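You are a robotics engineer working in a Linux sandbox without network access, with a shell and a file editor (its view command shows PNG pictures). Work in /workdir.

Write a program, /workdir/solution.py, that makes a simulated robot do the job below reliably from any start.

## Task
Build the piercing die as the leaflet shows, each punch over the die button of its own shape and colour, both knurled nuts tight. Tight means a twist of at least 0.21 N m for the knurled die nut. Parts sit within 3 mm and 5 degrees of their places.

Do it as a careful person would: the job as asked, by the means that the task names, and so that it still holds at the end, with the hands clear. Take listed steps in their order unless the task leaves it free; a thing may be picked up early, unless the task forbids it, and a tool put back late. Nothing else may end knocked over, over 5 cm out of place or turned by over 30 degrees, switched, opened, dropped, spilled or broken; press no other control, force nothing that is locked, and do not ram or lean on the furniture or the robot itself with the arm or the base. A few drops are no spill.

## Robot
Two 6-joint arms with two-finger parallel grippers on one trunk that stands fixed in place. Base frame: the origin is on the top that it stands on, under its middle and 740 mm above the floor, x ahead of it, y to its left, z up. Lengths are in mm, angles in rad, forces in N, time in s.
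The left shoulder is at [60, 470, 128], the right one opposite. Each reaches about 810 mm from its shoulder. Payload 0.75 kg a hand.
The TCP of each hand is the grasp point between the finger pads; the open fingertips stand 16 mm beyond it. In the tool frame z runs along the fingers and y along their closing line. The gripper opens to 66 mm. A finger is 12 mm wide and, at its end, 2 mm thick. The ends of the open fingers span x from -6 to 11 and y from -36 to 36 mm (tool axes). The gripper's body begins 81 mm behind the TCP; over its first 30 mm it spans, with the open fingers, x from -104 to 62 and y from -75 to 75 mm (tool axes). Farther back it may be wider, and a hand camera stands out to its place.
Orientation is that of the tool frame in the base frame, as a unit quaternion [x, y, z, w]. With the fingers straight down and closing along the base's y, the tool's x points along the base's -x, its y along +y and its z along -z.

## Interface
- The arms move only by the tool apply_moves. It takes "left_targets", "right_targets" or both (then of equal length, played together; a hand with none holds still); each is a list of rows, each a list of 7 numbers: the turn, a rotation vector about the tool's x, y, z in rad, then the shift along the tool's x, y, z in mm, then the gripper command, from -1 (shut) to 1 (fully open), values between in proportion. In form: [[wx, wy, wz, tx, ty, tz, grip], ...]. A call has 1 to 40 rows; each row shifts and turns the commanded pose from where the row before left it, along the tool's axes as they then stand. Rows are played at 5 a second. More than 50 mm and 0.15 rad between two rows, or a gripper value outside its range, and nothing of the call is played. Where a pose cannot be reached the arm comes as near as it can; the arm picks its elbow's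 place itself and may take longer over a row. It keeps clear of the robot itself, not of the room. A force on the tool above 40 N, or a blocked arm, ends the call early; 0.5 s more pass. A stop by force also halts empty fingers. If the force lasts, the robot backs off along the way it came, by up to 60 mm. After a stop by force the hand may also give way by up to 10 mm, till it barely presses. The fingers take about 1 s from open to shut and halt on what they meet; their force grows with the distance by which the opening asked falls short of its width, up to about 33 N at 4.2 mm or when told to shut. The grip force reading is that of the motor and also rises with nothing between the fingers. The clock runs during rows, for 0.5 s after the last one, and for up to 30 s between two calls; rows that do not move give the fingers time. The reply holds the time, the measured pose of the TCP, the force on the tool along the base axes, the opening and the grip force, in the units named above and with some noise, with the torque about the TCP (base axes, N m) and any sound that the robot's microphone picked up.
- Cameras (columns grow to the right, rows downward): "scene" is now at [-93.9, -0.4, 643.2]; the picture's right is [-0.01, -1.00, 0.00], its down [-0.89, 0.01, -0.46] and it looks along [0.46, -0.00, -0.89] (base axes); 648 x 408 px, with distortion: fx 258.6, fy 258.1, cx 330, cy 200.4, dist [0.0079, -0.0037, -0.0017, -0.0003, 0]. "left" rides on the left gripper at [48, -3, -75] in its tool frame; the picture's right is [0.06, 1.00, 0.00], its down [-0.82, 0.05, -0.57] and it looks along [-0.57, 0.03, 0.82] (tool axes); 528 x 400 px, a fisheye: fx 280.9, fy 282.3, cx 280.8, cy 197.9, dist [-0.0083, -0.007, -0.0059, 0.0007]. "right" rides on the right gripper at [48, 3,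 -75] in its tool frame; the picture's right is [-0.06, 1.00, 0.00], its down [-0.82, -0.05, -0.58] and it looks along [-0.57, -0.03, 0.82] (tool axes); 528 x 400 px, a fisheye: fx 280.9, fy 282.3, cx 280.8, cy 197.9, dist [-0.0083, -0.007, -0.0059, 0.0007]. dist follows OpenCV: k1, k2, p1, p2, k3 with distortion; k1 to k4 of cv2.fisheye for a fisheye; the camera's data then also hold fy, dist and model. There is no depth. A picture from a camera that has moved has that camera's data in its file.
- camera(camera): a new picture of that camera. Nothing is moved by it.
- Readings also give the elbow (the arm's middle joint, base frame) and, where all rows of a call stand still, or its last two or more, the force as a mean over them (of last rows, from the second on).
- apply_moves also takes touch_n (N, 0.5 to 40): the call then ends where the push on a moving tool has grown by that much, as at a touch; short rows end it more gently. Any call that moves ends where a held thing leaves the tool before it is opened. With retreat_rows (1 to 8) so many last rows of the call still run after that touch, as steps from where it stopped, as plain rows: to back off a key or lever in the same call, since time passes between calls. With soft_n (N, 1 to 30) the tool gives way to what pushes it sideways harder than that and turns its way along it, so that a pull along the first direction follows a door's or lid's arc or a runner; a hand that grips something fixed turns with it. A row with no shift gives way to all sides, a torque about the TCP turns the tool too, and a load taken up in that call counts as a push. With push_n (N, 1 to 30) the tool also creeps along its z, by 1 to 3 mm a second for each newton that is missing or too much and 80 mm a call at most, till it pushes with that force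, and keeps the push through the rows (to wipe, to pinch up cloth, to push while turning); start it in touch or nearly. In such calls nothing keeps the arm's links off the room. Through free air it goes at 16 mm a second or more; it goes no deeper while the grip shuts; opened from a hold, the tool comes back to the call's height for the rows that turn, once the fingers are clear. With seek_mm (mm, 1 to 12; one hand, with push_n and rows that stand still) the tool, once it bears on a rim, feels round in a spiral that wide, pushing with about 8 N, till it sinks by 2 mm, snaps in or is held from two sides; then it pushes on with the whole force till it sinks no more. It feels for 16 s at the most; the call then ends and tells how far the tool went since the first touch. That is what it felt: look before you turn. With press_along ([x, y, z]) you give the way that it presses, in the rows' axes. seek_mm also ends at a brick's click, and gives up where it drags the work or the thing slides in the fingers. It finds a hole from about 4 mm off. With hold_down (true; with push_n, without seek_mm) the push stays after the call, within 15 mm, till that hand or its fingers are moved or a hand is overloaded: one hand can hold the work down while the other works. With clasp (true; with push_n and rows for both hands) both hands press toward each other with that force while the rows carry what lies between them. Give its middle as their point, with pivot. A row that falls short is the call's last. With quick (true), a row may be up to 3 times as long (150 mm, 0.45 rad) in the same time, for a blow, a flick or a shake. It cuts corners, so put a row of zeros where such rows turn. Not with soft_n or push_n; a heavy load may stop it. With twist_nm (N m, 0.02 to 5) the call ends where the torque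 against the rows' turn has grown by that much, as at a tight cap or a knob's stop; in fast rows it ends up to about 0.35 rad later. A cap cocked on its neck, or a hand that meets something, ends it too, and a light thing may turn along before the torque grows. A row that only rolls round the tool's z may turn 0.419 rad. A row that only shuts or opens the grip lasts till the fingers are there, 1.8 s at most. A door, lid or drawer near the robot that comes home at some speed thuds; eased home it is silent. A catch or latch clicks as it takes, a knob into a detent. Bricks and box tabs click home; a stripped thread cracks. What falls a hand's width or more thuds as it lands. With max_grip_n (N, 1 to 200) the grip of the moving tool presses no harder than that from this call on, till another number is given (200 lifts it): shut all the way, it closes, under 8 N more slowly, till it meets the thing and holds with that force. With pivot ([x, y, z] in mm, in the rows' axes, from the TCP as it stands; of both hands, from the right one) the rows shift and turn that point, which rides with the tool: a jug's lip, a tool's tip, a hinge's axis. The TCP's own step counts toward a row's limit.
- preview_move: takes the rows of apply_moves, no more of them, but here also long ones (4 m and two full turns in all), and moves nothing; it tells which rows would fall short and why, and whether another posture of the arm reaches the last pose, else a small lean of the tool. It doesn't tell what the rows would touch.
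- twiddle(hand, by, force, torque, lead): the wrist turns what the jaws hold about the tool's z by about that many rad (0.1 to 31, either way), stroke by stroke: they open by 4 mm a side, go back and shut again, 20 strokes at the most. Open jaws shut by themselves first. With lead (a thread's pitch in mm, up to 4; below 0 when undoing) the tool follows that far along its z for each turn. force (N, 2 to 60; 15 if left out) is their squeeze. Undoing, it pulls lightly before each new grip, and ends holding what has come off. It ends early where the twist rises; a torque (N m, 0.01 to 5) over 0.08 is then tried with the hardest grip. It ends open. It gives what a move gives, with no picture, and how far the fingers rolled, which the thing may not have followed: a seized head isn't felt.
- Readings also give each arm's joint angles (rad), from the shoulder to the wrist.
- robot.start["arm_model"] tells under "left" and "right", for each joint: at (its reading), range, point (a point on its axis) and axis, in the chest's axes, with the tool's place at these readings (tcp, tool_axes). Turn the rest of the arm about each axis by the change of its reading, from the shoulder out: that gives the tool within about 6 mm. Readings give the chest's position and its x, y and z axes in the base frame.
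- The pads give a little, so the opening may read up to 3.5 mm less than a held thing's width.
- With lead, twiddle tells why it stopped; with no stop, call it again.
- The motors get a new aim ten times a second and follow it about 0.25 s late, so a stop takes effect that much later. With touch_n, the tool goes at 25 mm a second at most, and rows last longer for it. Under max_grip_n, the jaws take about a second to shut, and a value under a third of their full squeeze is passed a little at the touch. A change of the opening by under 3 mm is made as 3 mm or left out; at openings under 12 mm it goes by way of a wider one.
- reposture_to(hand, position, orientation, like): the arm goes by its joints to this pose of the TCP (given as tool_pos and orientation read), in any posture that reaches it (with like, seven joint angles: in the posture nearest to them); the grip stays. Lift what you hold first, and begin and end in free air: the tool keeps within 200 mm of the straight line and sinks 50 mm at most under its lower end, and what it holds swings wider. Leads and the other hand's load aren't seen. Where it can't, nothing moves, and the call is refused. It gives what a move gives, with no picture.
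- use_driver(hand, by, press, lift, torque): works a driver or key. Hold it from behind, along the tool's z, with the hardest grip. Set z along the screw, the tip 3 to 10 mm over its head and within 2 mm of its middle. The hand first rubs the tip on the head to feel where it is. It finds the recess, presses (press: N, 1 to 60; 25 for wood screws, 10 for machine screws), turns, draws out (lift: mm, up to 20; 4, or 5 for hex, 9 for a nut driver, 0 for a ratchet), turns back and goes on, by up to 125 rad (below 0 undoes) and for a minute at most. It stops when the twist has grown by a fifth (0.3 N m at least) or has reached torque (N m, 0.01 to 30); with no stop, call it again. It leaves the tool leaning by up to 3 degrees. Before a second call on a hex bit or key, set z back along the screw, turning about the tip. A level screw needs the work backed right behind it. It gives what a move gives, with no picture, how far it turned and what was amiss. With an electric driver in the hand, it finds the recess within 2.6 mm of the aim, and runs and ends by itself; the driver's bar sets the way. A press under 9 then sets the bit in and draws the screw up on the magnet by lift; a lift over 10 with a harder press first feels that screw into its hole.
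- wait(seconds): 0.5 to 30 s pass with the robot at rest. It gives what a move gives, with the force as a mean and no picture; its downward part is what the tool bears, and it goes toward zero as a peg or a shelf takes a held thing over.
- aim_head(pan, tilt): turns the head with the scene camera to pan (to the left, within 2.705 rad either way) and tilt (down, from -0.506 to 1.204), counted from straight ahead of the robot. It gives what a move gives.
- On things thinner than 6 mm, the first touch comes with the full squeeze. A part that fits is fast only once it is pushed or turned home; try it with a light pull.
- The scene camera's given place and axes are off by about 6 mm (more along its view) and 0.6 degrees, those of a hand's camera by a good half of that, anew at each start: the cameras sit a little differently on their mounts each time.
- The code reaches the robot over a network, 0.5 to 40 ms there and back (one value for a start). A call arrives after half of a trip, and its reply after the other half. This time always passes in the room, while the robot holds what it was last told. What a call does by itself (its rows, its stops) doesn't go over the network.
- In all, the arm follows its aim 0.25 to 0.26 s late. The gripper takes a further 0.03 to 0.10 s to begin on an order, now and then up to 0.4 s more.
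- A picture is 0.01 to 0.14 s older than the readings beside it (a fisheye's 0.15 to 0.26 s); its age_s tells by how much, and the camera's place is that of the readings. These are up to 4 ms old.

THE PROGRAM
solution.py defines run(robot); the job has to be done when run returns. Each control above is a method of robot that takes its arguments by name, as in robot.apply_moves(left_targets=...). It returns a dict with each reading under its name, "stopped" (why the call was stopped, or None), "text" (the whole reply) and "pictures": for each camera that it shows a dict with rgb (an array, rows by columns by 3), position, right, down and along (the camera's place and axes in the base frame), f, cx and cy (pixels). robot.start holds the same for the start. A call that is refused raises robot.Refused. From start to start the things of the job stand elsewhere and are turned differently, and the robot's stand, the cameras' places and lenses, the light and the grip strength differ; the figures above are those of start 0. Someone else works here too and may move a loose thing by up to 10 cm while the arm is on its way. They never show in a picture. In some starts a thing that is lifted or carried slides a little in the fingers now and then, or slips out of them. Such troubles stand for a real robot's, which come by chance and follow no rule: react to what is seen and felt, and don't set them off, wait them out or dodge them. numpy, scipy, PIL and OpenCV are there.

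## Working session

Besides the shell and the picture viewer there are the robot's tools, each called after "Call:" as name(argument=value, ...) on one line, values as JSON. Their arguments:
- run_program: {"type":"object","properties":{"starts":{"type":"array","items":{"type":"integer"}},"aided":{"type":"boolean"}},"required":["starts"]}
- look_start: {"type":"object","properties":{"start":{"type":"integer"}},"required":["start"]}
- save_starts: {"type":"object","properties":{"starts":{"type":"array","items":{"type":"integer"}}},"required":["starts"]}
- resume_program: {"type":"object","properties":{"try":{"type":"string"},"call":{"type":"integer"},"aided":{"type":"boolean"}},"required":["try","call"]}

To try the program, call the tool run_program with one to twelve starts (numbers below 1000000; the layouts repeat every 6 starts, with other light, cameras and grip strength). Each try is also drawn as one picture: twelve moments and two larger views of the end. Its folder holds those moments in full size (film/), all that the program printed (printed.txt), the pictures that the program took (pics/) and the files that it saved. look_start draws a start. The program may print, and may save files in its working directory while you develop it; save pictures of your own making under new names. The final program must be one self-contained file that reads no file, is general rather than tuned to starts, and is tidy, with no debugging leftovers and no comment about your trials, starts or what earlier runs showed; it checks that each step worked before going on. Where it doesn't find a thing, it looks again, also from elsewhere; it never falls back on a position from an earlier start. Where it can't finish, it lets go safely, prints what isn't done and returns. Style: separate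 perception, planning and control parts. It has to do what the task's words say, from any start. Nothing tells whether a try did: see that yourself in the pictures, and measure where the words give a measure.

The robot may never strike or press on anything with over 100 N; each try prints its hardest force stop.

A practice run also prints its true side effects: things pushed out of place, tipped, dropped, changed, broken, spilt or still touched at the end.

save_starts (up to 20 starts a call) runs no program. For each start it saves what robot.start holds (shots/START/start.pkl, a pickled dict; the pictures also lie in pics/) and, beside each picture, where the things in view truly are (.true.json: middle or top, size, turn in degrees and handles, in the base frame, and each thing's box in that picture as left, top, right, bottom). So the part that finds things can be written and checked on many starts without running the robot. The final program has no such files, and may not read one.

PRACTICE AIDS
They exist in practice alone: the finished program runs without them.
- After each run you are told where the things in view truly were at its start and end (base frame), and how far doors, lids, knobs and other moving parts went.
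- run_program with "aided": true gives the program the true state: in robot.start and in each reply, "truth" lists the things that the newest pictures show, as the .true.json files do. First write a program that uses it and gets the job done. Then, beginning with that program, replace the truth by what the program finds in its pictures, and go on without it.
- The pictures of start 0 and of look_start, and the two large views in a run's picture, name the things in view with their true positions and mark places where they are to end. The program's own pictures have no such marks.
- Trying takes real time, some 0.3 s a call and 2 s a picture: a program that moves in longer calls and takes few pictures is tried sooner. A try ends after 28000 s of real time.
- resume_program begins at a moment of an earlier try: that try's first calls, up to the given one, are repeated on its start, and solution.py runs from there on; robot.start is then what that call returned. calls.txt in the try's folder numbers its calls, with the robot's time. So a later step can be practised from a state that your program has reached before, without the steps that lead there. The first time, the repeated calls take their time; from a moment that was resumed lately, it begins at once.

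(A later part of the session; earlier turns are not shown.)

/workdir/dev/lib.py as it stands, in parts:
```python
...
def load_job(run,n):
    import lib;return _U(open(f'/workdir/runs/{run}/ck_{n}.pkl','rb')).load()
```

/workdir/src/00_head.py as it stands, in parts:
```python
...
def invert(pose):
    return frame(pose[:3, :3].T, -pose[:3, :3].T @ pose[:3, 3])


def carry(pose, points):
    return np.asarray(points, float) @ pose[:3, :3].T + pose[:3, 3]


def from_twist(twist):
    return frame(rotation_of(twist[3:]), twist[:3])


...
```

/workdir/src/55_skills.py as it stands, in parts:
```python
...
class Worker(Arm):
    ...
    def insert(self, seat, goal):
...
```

```bash
cd /workdir && cut -c1-150 runs/014_start3/log.txt | grep -v "examine" | sed -n '1,150p' | awk '/CHECKPOINT stripper/{exit} {print}' | grep -v "mean\|fit#.* \(held\|die\|round\|diamond\|cross\)"
```

```text
152 CHECKPOINT round button robot 0s real 128s
152 leg round button left final 0.5 [ 61.1 168.5  29.   -0.   -0.   -2. ]
166 grasp [-0.11 -0.35  0.96] [-0.2  0.1 -0.3] lead [  0 -22  -3   7  -3  -7] F [-1 -9 -6]
168 gap 23.0
181 poised [ 0.18 -0.15 -0.11] [ 0.2 -0.2 -0.2] lead [ 1  4 -6  8  2  3] F [ 1 -3  6]
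182 glide 0.0 [0.08 0.95 3.74] [ 0.7 -0.1  0.2] lead [ 2  0 -5  9  0 -3] F [-2  8  1]
183 glide 0.0 [-0.02  1.14  2.85] [ 0.8 -0.1  0.2] lead [ 2  5 -5  9 -8 -3] F [-2 10  4]
184 glide 0.0 [-0.01  1.03  2.65] [ 0.8 -0.1  0.2] lead [  2   8  -5   9 -13  -3] F [-3 16  5]
185 glide 2.5 [0.08 0.11 0.34] [ 0.4 -0.1 -0.2] lead [ 0  5  4 14 -4 -8] F [  1 -10  11]
186 glide 0.0 [ 0.12 -0.18  5.39] [-0.1 -0.2 -0.1] lead [  0   7   4  15 -16   1] F [ 2 -8 15]
187 glide 0.0 [ 0.23 -0.25  5.19] [-0.2 -0.2 -0.1] lead [  0  15   2  14 -12   2] F [ 0  0 14]
188 glide 2.5 [ 0.2  -0.27  5.19] [-0.2 -0.1 -0.1] lead [ 1 14  1 12  0 -7] F [ 1 -3 10]
189 glide 5 [ 0.13 -0.4   5.05] [-0.3 -0.1 -0.1] lead [ 1 23  5 10  1 -6] F [ 1 -8 15]
189 down [ 0.21 -0.29  2.05] [-0.3 -0.1 -0.1] lead [ 1 23  5 10  1 -6] F [ 1 -8 15]
190 press 7.5 [0.01 0.39 0.37] [-0.1  0.   0. ] lead [ 2 30  6 10  3 -7] F [ 1 -7 18]
191    truth [160.0, 34.0, 25.0] [14.0, 35.0] -180.0 2
192 press 10 [-0.21  0.64 -0.66] [-0.2  0.   0. ] lead [ 1 40  9 10  2 -7] F [ 2 -9 22]
193    truth [160.0, 34.0, 24.0] [13.0, 34.0] -180.0 2
194 press 12.5 [-0.14  1.07 -3.3 ] [0. 0. 0.] lead [ 2 46 12 10  3 -7] F [ 0 -6 25]
195    truth [160.0, 34.0, 22.0] [12.0, 32.0] -180.0 0
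196 press 15 [-0.22  1.27 -4.63] [-0.   0.  -0.1] lead [ 2 57 16  9  0 -5] F [  3 -13  36]
197    truth [160.0, 34.0, 22.0] [12.0, 32.0] -180.0 0
198 lost aim ['stops so far: 1, the hardest at 42 N', 'stopped in row 3 (left hand): the force on the tool passed its limit at 42 N (the readings are 
198 press 17.5 [-0.39  1.31 -4.55] [-0.   0.  -0.1] lead [0 0 0 0 0 0] F [  2 -12   6]
199    truth [160.0, 34.0, 22.0] [12.0, 32.0] -180.0 0
204 TRUTH die pillar [160.0, -85.0, 55.0] [4.0, 105.0] -134.0 0
204 CHECKPOINT diamond button robot 224s real 192s
204 leg diamond button left final 0.0 [173.6 216.6  29.    0.    0.  -22.7]
217 grasp [ 0.15  0.12 -0.35] [ 0.5  0.2 -0.1] lead [  4 -11   3  -3  -1   8] F [ 5 -6 -6]
219 gap 23.3
232 poised [1.38 0.46 1.04] [ 0.2 -0.2  0.1] lead [ 0 12  1 -2 -4 -5] F [0 4 4]
233 glide 0.0 [-0.25 -1.29  6.44] [-0.1  0.2  0.2] lead [ 0 13  1  3  1 -7] F [0 0 4]
234 glide 0.0 [ 0.81 -0.6   5.2 ] [ 0.1  0.  -0.2] lead [ 0 15  1 -2  4 -3] F [-1  3  5]
235 glide 0.0 [0.47 0.17 4.34] [0.4 0.1 0.1] lead [ 0 17  1  6  1  3] F [-2 15  3]
236 glide 0.0 [0.06 0.54 2.85] [ 0.5  0.6 -0.1] lead [ 3 17  1  1 -4  0] F [-2 11  5]
237 glide 0.0 [0.13 0.64 2.33] [ 0.6  0.6 -0.1] lead [ 3 20  1  0 -7  9] F [-2 11  7]
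238 glide 2.5 [0.19 0.33 1.  ] [0.4 0.  0.2] lead [ 1 18 19  0 -8 -2] F [ 2 -8 10]
239 glide 0.0 [-0.07  0.4   0.29] [0.4 0.  0.2] lead [ 1 18 16  0 -3 -2] F [  3 -15  14]
240 glide 0.0 [ 0.21 -0.37  4.97] [ 0. -0. -0.] lead [  1  19  15   0 -13  -2] F [ 1 -8 16]
241 glide 0.0 [ 0.29 -0.34  4.64] [-0.  -0.1 -0. ] lead [ 1 28 14  0 -9 -2] F [ 0  1 15]
242 glide 2.5 [ 0.4  -0.17  3.79] [-0.  -0.1 -0.1] lead [ 1 25 15  2 -1  2] F [ 0  3 10]
243 glide 5 [ 0.4  -0.29  3.4 ] [-0.1 -0.2 -0.1] lead [ 1 36 18  2  0  2] F [  2 -11  18]
243 down [0.34 0.11 0.4 ] [-0.1 -0.2 -0.1] lead [ 1 36 18  2  0  2] F [  2 -11  18]
244 press 7.5 [-0.03  0.69 -0.97] [ 0.1 -0.1  0. ] lead [ 0 45 20  2 -1  0] F [ 0 -5 20]
245    truth [160.0, 0.0, 22.0] [12.0, 32.0] -180.0 0
246 press 10 [ 0.01  0.8  -2.39] [ 0.2 -0.1  0. ] lead [ 0 53 25  2 -2  0] F [ 2 -9 26]
247    truth [160.0, 0.0, 22.0] [12.0, 32.0] -180.0 0
248 press 12.5 [-0.08  1.09 -3.56] [ 0.1 -0.1  0. ] lead [ 0 64 28  2 -3  0] F [  3 -13  33]
249    truth [160.0, 0.0, 22.0] [12.0, 32.0] -180.0 0
250 press 15 [-0.16  1.09 -3.64] [ 0.1 -0.  -0. ] lead [ 1 74 33  0 -6  2] F [ 1  1 34]
251    truth [160.0, 0.0, 22.0] [12.0, 32.0] -180.0 0
252 lost aim ['stops so far: 2, the hardest at 42 N', 'stopped in row 4 (left hand): the force on the tool passed its limit at 40 N (the readings are 
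252 press 17.5 [-0.17  1.09 -3.56] [ 0.1 -0.1 -0. ] lead [0 0 0 0 0 0] F [ 1 -3  3]
253    truth [160.0, 0.0, 22.0] [12.0, 32.0] -180.0 0
258 CHECKPOINT cross button robot 282s real 261s
258 leg cross button left final 0.7 [ 181.4  277.7   29.     0.     0.  -175.7]
271 grasp [-0.25 -0.42  0.28] [ 0.1  0.1 -0. ] lead [  4  -6   2 -10   1   9] F [ 6 -8 -6]
273 gap 23.0
286 poised [-1.1   0.21  1.71] [-0.  -0.4 -0. ] lead [  2 -31  -3  -2  -9   2] F [ 1 -6 -6]
287 glide 0.0 [ 0.15 -1.    6.23] [-0.2 -0.7 -0.1] lead [ 2 14 -4 -5 -1  2] F [0 3 4]
288 glide 0.0 [0.75 0.32 3.92] [ 0.3 -0.8 -0.2] lead [ 2 14 -4 -1  3  7] F [-2 18 -1]
289 glide 0.0 [0.64 0.29 3.92] [ 0.2 -0.6  0. ] lead [ 4 19 -4  4 -7  7] F [-1  8  6]
290 glide 2.5 [0.63 0.28 3.91] [ 0.2 -0.3  0.1] lead [ 1 23  5  6 -3 -2] F [ 0 -1  9]
291 glide 5.0 [0.67 0.25 3.54] [ 0.2 -0.3  0.2] lead [ 2 33  9  5 -2 -2] F [-1  9 10]
292 glide 7.5 [0.76 0.34 3.44] [ 0.2 -0.3  0.2] lead [ 2 43 14  5 -3 -2] F [ 1 -5 20]
294 lost aim ['the left tool went since the first touch: [-0.4, -1.3, -5.7]', 'stops so far: 2, the hardest at 42 N', 'stopped in row 3 (left hand): i
294 sought [ 0.27 -1.55  1.95] [ 0.3 -0.5  0.1] lead [0 0 0 0 0 0] F [0 0 2]
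295 glide 0.0 [ 0.11 -0.19  4.82] [ 0.2 -0.5  0.1] lead [ 0 24  0  0 -8  0] F [ 1 -8 16]
296 glide 2.5 [0.12 0.1  3.88] [ 0.1 -0.3  0.1] lead [ 1 22  3  5  1 -2] F [  3 -15  14]
297 glide 5 [ 0.04 -0.07  3.84] [ 0.  -0.2  0.1] lead [ 1 34  8  3  0 -2] F [  3 -13  19]
297 down [ 0.31 -1.62  0.84] [ 0.  -0.2  0.1] lead [ 1 34  8  3  0 -2] F [  3 -13  19]
298 press 7.5 [0.09 0.07 0.83] [ 0.  -0.2  0. ] lead [ 1 44 12  3  0  1] F [ 0 -2 18]
299    truth [160.0, -35.0, 25.0] [14.0, 37.0] 0.0 6
300 press 10 [0.11 0.08 0.83] [ 0.  -0.2 -0.1] lead [ 1 54 16  3  0  3] F [-3 13 19]
301    truth [160.0, -35.0, 25.0] [14.0, 37.0] 0.0 6
302 press 12.5 [ 0.09 -0.22  0.13] [-0.1 -0.2  0. ] lead [ 1 64 19  3  4  1] F [ 2 -8 27]
303    truth [160.0, -35.0, 25.0] [14.0, 37.0] 0.0 6
304 press 15 [ 0.2   0.13 -0.91] [ 0.  -0.1  0. ] lead [ 2 73 23  1  3  3] F [ 2 -7 31]
305    truth [160.0, -35.0, 25.0] [14.0, 37.0] 0.0 6
306 press 17.5 [ 0.26  0.62 -4.37] [ 0.2 -0.   0. ] lead [ 3 79 27  1  4  2] F [ 2 -6 31]
307    truth [160.0, -35.0, 25.0] [14.0, 37.0] 0.0 6
308 lost aim ['stops so far: 3, the hardest at 46 N', 'stopped in row 3 (left hand): the force on the tool passed its limit at 46 N (the readings are 
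308 press 20 [ 0.09  0.61 -4.29] [ 0.2 -0.   0. ] lead [0 0 0 0 0 0] F [ 0 -1  4]
309    truth [160.0, -35.0, 25.0] [14.0, 37.0] 0.0 6
314 TRUTH cross die button [160.0, -35.0, 25.0] [14.0, 37.0] 0.0 6
```

```bash
cd /workdir && cut -c1-140 runs/014_start3/log.txt | awk '/CHECKPOINT round punch/{f=1} f' | grep -v "examine [rt]" | sed 's/ lead \[[^]]*\]//' | awk '!/glide 0.0 .* [1-9][0-9]\.[0-9]* *\] /'
```

```text
517 CHECKPOINT round punch robot 598s real 629s
517 leg round punch left final 0.0 [233.8 241.1  64.    0.   -0.  -45.6]
523 fit#71 round punch 0.64 89 [-2.   0.1  0.2  0.  -0.   0. ]
525 fit#72 round punch 0.74 104 [ 0.8 -0.6  0.9 -0.  -0.   0. ]
529 fit#73 round punch 0.79 106 [ 0.4  0.2 -0.1 -0.  -0.  -0. ]
533 grasp [-0.24 -0.45  0.32] [-0.5 -0.6 -0.4] F [ 6 -9 -3]
535 gap 20.8
536 glide 0.0 [  0.11  -0.25 -24.86] [-0.6 -0.4 -0. ] F [ 5 -6 -7]
537 glide 0.0 [  0.23  -0.64 -17.47] [-0.2 -0.2 -0. ] F [  1  -1 -11]
538 glide 0.0 [  0.79  -0.31 -11.27] [-0.7 -0.5  0.1] F [ -1  -1 -11]
539 glide 0.0 [ 1.19 -0.11 -3.79] [-0.  -0.2  0.1] F [  1   0 -11]
540 glide 0.0 [ 0.38 -0.36  0.52] [-0.2 -0.4  0.2] F [ 2 -2 -9]
542 fit#74 held round punch 0.74 150 [ 0.6 -0.3 -1.   0.5 -0.4  0. ]
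545 fit#75 held round punch 0.7 150 [ 0.1 -0.2 -0.3 -0.1 -0.2  0. ]
545 fit#76 die 0.96 174 [-0.2  0.  -0.  -0.   0.  -0. ]
547 fit#77 held round punch 0.71 150 [-0.   0.  -0.1  0.1  0.1 -0. ]
547 fit#78 die 0.95 172 [ 0.   0.1  0.  -0.   0.  -0. ]
553 poised [-0.61 -0.22  1.81] [ 0.3 -0.   0.5] F [  3 -12  -3]
554 glide 0.0 [1.47 0.56 4.85] [ 0.8 -0.4  0.1] F [-2  6  1]
555 glide 0.0 [-0.55  0.28  2.87] [ 0.9  0.2 -0.2] F [-1  5  3]
556 glide 0.0 [ 0.49 -0.98  2.5 ] [-0.  -0.2  0.1] F [  5 -20   2]
557 glide 2.5 [-0.12  1.85 -2.35] [ 0.7 -0.1  0.1] F [ 2 -4  5]
563 glide 0.0 [ 0.29 -0.33  5.69] [ 0.2 -0.3 -0.1] F [ 2 -3  6]
564 glide 0.0 [ 0.45 -0.63  2.8 ] [ 0.1 -0.4 -0.2] F [ 3 -5 10]
565 glide 0.0 [ 0.61 -1.53  2.41] [-0.1 -0.3  0.1] F [ 4 -7 17]
566 glide 2.5 [ 0.64 -1.59  2.47] [-0.2 -0.4 -0.1] F [ 2 -3 12]
567 glide 5 [ 0.5  -1.44  1.86] [-0.2 -0.4 -0.2] F [  4 -14  20]
567 down [ 0.38  0.41 -1.14] [-0.2 -0.4 -0.2] F [  4 -14  20]
572 fit#79 die 0.96 171 [ 0.2 -0.1  0.4 -0.  -0.   0. ]
572 fit#80 seated round punch 0.65 84 [ 0.4  0.7 -0.3 -0.3 -0.1  0. ]
572 TRUTH round piercing punch [160.0, 35.0, 64.0] [39.0, 89.0] -120.0 0
572 CHECKPOINT diamond punch robot 662s real 725s
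572 leg diamond punch left final 0.1 [231.2 197.8  64.    0.   -0.  -75.6]
575 examine diamond punch [(0.84, 0.31), (0.86, 0.0), (0.83, 0.0)]
575 fit#81 diamond punch 0.84 97 [-0.3  0.1  0.8  0.1 -0.  -0.6]
577 examine diamond punch [(0.76, 0.4)]
577 fit#82 diamond punch 0.76 110 [0.1 0.1 0.3 0.  0.  0.2]
581 examine diamond punch [(0.71, 0.62)]
581 fit#83 diamond punch 0.71 113 [ 0.1  0.  -0.2  0.   0.   0.5]
585 grasp [-0.28  0.13 -0.53] [0.3 0.2 0.1] F [ 4 -8 -6]
587 gap 20.7
588 glide 0.0 [ -0.21   0.53 -23.88] [-0.4 -0.2  0. ] F [ 5 -7 -7]
589 glide 0.0 [  0.28   0.37 -16.33] [-0.1 -0.1  0.1] F [ -1   0 -11]
590 glide 0.0 [ 0.64 -0.85 -9.1 ] [-0.9 -0.5 -0. ] F [ 2 -2 -8]
591 glide 0.0 [ 0.14  0.1  -2.  ] [-0.1 -0.2 -0. ] F [  1  -1 -10]
592 glide 0.0 [ 0.87 -0.79  0.31] [-0.1 -0.2 -0. ] F [  0   1 -11]
594 fit#84 held diamond punch 0.73 182 [ 0.2 -0.4 -1.4 -0.  -0.5  0.4]
597 fit#85 held diamond punch 0.71 180 [ 0.2 -0.2 -0.3 -0.8 -0.4  1.2]
597 fit#86 die 0.97 149 [-0.4  0.2 -0.  -0.   0.  -0.1]
599 fit#87 held diamond punch 0.72 180 [ 0.1  0.1  0.   0.2 -0.1  0.8]
599 fit#88 die 0.97 140 [-0.   0.1 -0.1  0.   0.  -0.1]
601 poised [ 0.21 -0.17 -0.34] [ 0.4 -0.4  0.1] F [-2  5  1]
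602 glide 0.0 [-0.06 -0.63  5.59] [ 0.4 -0.4  0. ] F [ 1 -4  6]
603 glide 0.0 [0.15 0.04 1.77] [ 0.8 -0.4  0.1] F [-3 11 -2]
604 glide 0.0 [ 0.15 -0.    1.66] [ 0.8 -0.4  0.1] F [-1  2  3]
605 glide 2.5 [-0.    2.49 -4.45] [ 1.2 -0.1  0.2] F [ 2 -7  5]
611 glide 0.0 [ 0.01 -0.11  5.7 ] [ 0.4 -0.2 -0.1] F [ 1 -3  6]
612 glide 0.0 [ 0.04 -0.48  2.61] [ 0.2 -0.3 -0. ] F [  3 -15  16]
613 glide 0.0 [ 0.27 -1.12  2.34] [ 0.  -0.3 -0. ] F [  4 -13  17]
614 glide 2.5 [ 0.33 -1.4   2.34] [-0.3 -0.4 -0. ] F [  5 -20  18]
615 glide 5 [ 0.31 -0.89  1.37] [-0.4 -0.4  0. ] F [  5 -18  20]
615 down [ 0.31  1.6  -1.63] [-0.4 -0.4  0. ] F [  5 -18  20]
620 fit#89 die 0.97 145 [-0.2  0.1 -0.1 -0.  -0.   0. ]
620 fit#90 seated diamond punch 0.89 101 [-0.3  1.6  0.1 -0.8  0.1 -0. ]
620 TRUTH diamond piercing punch [160.0, 1.0, 64.0] [39.0, 90.0] -90.0 1
620 CHECKPOINT cross punch robot 715s real 821s
620 leg cross punch left final 0.8 [231.5 285.3  65.   -6.6  -8.5 -75.4]
623 examine cross punch [(0.75, 0.39), (0.72, 0.06), (0.72, 0.26)]
623 fit#91 cross punch 0.75 120 [-0.7 -1.4  0.1  0.   0.  -0.4]
625 examine cross punch [(0.72, 0.27)]
625 fit#92 cross punch 0.72 132 [ 0.1  0.2 -0.3  0.1  0.   0.1]
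629 examine cross punch [(0.72, 0.34)]
629 fit#93 cross punch 0.72 138 [ 0.2  0.  -0.   0.1  0.  -0.2]
630 grasp [-0.16 -0.24 -0.33] [0.2 0.  0. ] F [1 0 8]
632 gap 20.7
633 glide 0.0 [  0.04   0.07 -25.26] [-0.4 -0.5 -0.1] F [ 5 -6 -8]
634 glide 0.0 [  0.81   1.04 -18.21] [-0.2  0.3  0.3] F [ -2  -2 -12]
635 glide 0.0 [  1.     0.57 -11.96] [-0.8 -0.3  0.1] F [  2   0 -11]
636 glide 0.0 [ 0.26 -0.21 -4.16] [-0.   0.1  0.1] F [  1   3 -11]
637 glide 0.0 [ 0.08 -1.03  0.33] [-0.6 -0.2  0.1] F [  0  -1 -10]
639 fit#94 held cross punch 0.66 267 [ 0.1 -0.3 -0.8 -0.8 -0.5 -0.9]
642 fit#95 held cross punch 0.61 267 [ 0.1 -0.1 -0.1 -0.1 -0.2 -1.3]
642 fit#96 die 0.97 149 [-0.2  0.  -0.1  0.  -0.  -0. ]
644 fit#97 held cross punch 0.59 268 [-0.   0.1  0.1  0.1 -0.  -0.4]
644 fit#98 die 0.97 144 [-0.2 -0.1  0.1 -0.  -0.  -0. ]
650 poised [-0.73  1.75 -1.6 ] [ 0.5  0.1 -0.1] F [-3 12 -3]
651 glide 0.0 [-0.27  0.76  2.2 ] [ 0.8  0.1 -0.3] F [-4 20 -3]
652 glide 0.0 [-0.19 -0.04  1.94] [ 0.6  0.1 -0.2] F [-1 11  3]
653 glide 2.5 [ 0.43 -2.43  1.39] [-0.4 -0.2 -0.2] F [  4 -18  17]
654 glide 5.0 [ 0.08 -1.4   1.05] [-0.1 -0.5 -0.3] F [ 1 -5 13]
655 glide 7.5 [-0.75  2.43 -8.96] [ 1.2 -0.3 -0.3] F [  3 -10  14]
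658 glide 2.5 [ 0.24 -1.2  25.65] [-0.3 -0.3 -0. ] F [ 0 -5  8]
660 glide 2.5 [ 0.46 -0.74 24.99] [-0.3 -0.4 -0.3] F [  3 -10  12]
661 glide 5 [ 0.05 -0.26 20.24] [ 0.3 -0.2 -0.3] F [ 2 -7  8]
663 glide 0.0 [ 0.46 -0.9   5.98] [ 0.  -0.3  0.4] F [ 2 -8  8]
664 glide 0.0 [ 0.77 -0.84  3.09] [ 0.2 -0.5  0.2] F [ 3 -4  6]
665 glide 0.0 [ 0.45 -0.9   2.19] [ 0.3 -0.4  0. ] F [1 0 6]
666 glide 2.5 [ 0.82 -1.05  1.43] [-0.1 -0.5 -0.2] F [ 3 -9 10]
667 glide 5 [ 0.93 -1.13  1.35] [-0.2 -0.5 -0.2] F [  3 -10  16]
667 down [ 0.18  1.29 -1.65] [-0.2 -0.5 -0.2] F [  3 -10  16]
672 fit#99 die 0.98 155 [-0.   0.  -0.1  0.  -0.  -0. ]
672 fit#100 seated cross punch 0.9 107 [-0.6  1.3 -0.3 -0.6 -0.1  0. ]
672 TRUTH cross piercing punch [159.0, -33.0, 64.0] [39.0, 90.0] -90.0 2
672 CHECKPOINT top shoe robot 778s real 962s
672 leg top shoe right final 0.4 [ 272.5 -199.4   19.5    0.    -0.   103.2]
677 fit#101 top shoe 0.81 343 [ 1.3  0.4 -1.1  0.2  0.1 -0.3]
679 fit#102 top shoe 0.64 342 [ 0.2 -0.7  0.9  0.3  0.1  0.1]
683 fit#103 top shoe 0.64 349 [ 0.6 -1.   1.4 -0.2 -0.1 -0.1]
687 grasp [-0.25  0.51 -0.31] [-0.4  0.2 -0.1] F [0 0 5]
689 gap 39.8
691 fit#104 held top shoe 0.66 355 [ 0.4 -0.1  1.6 -0.7 -0.1 -0. ]
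694 fit#105 held top shoe 0.75 351 [-0.2 -1.4  0.2  0.3 -0.3  0.2]
694 fit#106 die 0.98 66 [-0.2  0.   0.1 -0.   0.  -0. ]
697 fit#107 held top shoe 0.74 351 [-0.   0.  -0.1  0.1 -0.1 -0. ]
697 fit#108 die 0.89 112 [ 0.1 -0.  -0.   0.   0.  -0. ]
703 poised [ 0.88 -0.65  0.06] [-0.5 -0.6  0.1] F [  2   9 -15]
704 glide 0.0 [0.05 0.61 5.77] [-0.3 -0.3  0. ] F [-2 -8 -6]
705 glide 0.0 [-0.29  0.62  5.56] [ 0.3 -0.4 -0.1] F [ 5 25 -5]
706 glide 2.5 [-0.48 -0.13 -0.19] [-0.5  0.1 -0.1] F [-3 -7 -4]
710 glide 0.0 [0.3  0.04 6.03] [-0.3  0.1  0. ] F [1 3 4]
711 glide 0.0 [0.53 0.32 5.66] [ 0.4 -0.1  0. ] F [ 2 10 13]
712 glide 2.5 [0.5  0.16 5.55] [ 0.4 -0.1 -0.1] F [ 0 -6  2]
713 glide 5 [0.5  0.08 5.46] [ 0.4 -0.1 -0.1] F [ 1  2 10]
713 down [ 0.02 -0.05  2.46] [ 0.4 -0.1 -0.1] F [ 1  2 10]
718 fit#109 die 0.89 197 [-0.2 -0.4  0.1  0.   0.   0. ]
718 fit#110 seated top shoe 0.76 340 [-0.2  0.1  2.8 -0.9 -0.2 -0.2]
718 TRUTH top shoe [160.0, 2.0, 106.0] [89.0, 123.0] -90.0 0
718 CHECKPOINT nut robot 835s real 1055s
718 END robot 835s real 1055s
```

```bash
cd /workdir && cat > /tmp/c.py <<'E'
import sys;sys.path.insert(0,'/workdir/dev')
from lib import *
j=load_job('014_start3',718)
for a in j.arms.values():
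    c=a.calibration;print(a.side,'off',c.values[:6]*1e3,'give',c.values[6:12]*1e3,'foot',c.values[12:15],c.values[15:18]*1e3,'tool',c.values[18:21],c.values[21:24]*1e3,'sd',np.sqrt(np.diag(c.covariance))[18:21])
    print(' roll axis in finger frame',carry(invert(from_twist(c.values[18:24])),(0,0,10)),'mount',a.mount[:3,3]);print((a.friction.values*1e3).round(1).T)
print(j.world.pin_scores)
E
python3 /tmp/c.py
```

```text
left off [  1.64  -8.59  11.92 -10.32   4.    62.71] give [ 0.    0.1  -1.87 -2.42 -0.84 -0.  ] foot [-8.03 -0.41  0.26] [-3.16 -0.22 -9.68] tool [ 0.12 -0.04 -0.36] [ 0.9   0.04 -1.23] sd [0.27 0.29 0.95]
 roll axis in finger frame [-0.12  0.05 10.36] mount [ 45.24  -2.02 -73.75]
[[ 17.8  -4.9 -11.8 -11.2  12.5  20. ]
 [  0.   -1.9  -3.1  38.1  -5.8   0. ]
 [  3.4  19.8   9.3   6.6   5.2   7. ]
 [  0.    1.3   0.4   0.    0.    0. ]]
right off [  3.06  -1.27  -5.43 -15.21  21.19 -42.91] give [ 0.    0.09 -0.31 -2.27  3.33 -0.  ] foot [-10.38   0.64   0.02] [-0.93  0.09 -5.66] tool [0.05 0.47 0.2 ] [ 1.07  2.38 -0.84] sd [0.35 0.33 1.19]
 roll axis in finger frame [-0.07 -0.46  9.8 ] mount [ 50.79   1.2  -75.14]
[[  1.7  -1.7 -13.3  -0.2  14.2  -0.1]
 [  0.   -3.8  -5.9  13.9  -4.3   0. ]
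 [  2.6  22.5   9.1   4.2   7.3   3.8]
 [  0.    1.8   0.1   0.    0.    0. ]]
[0. 0.]
```

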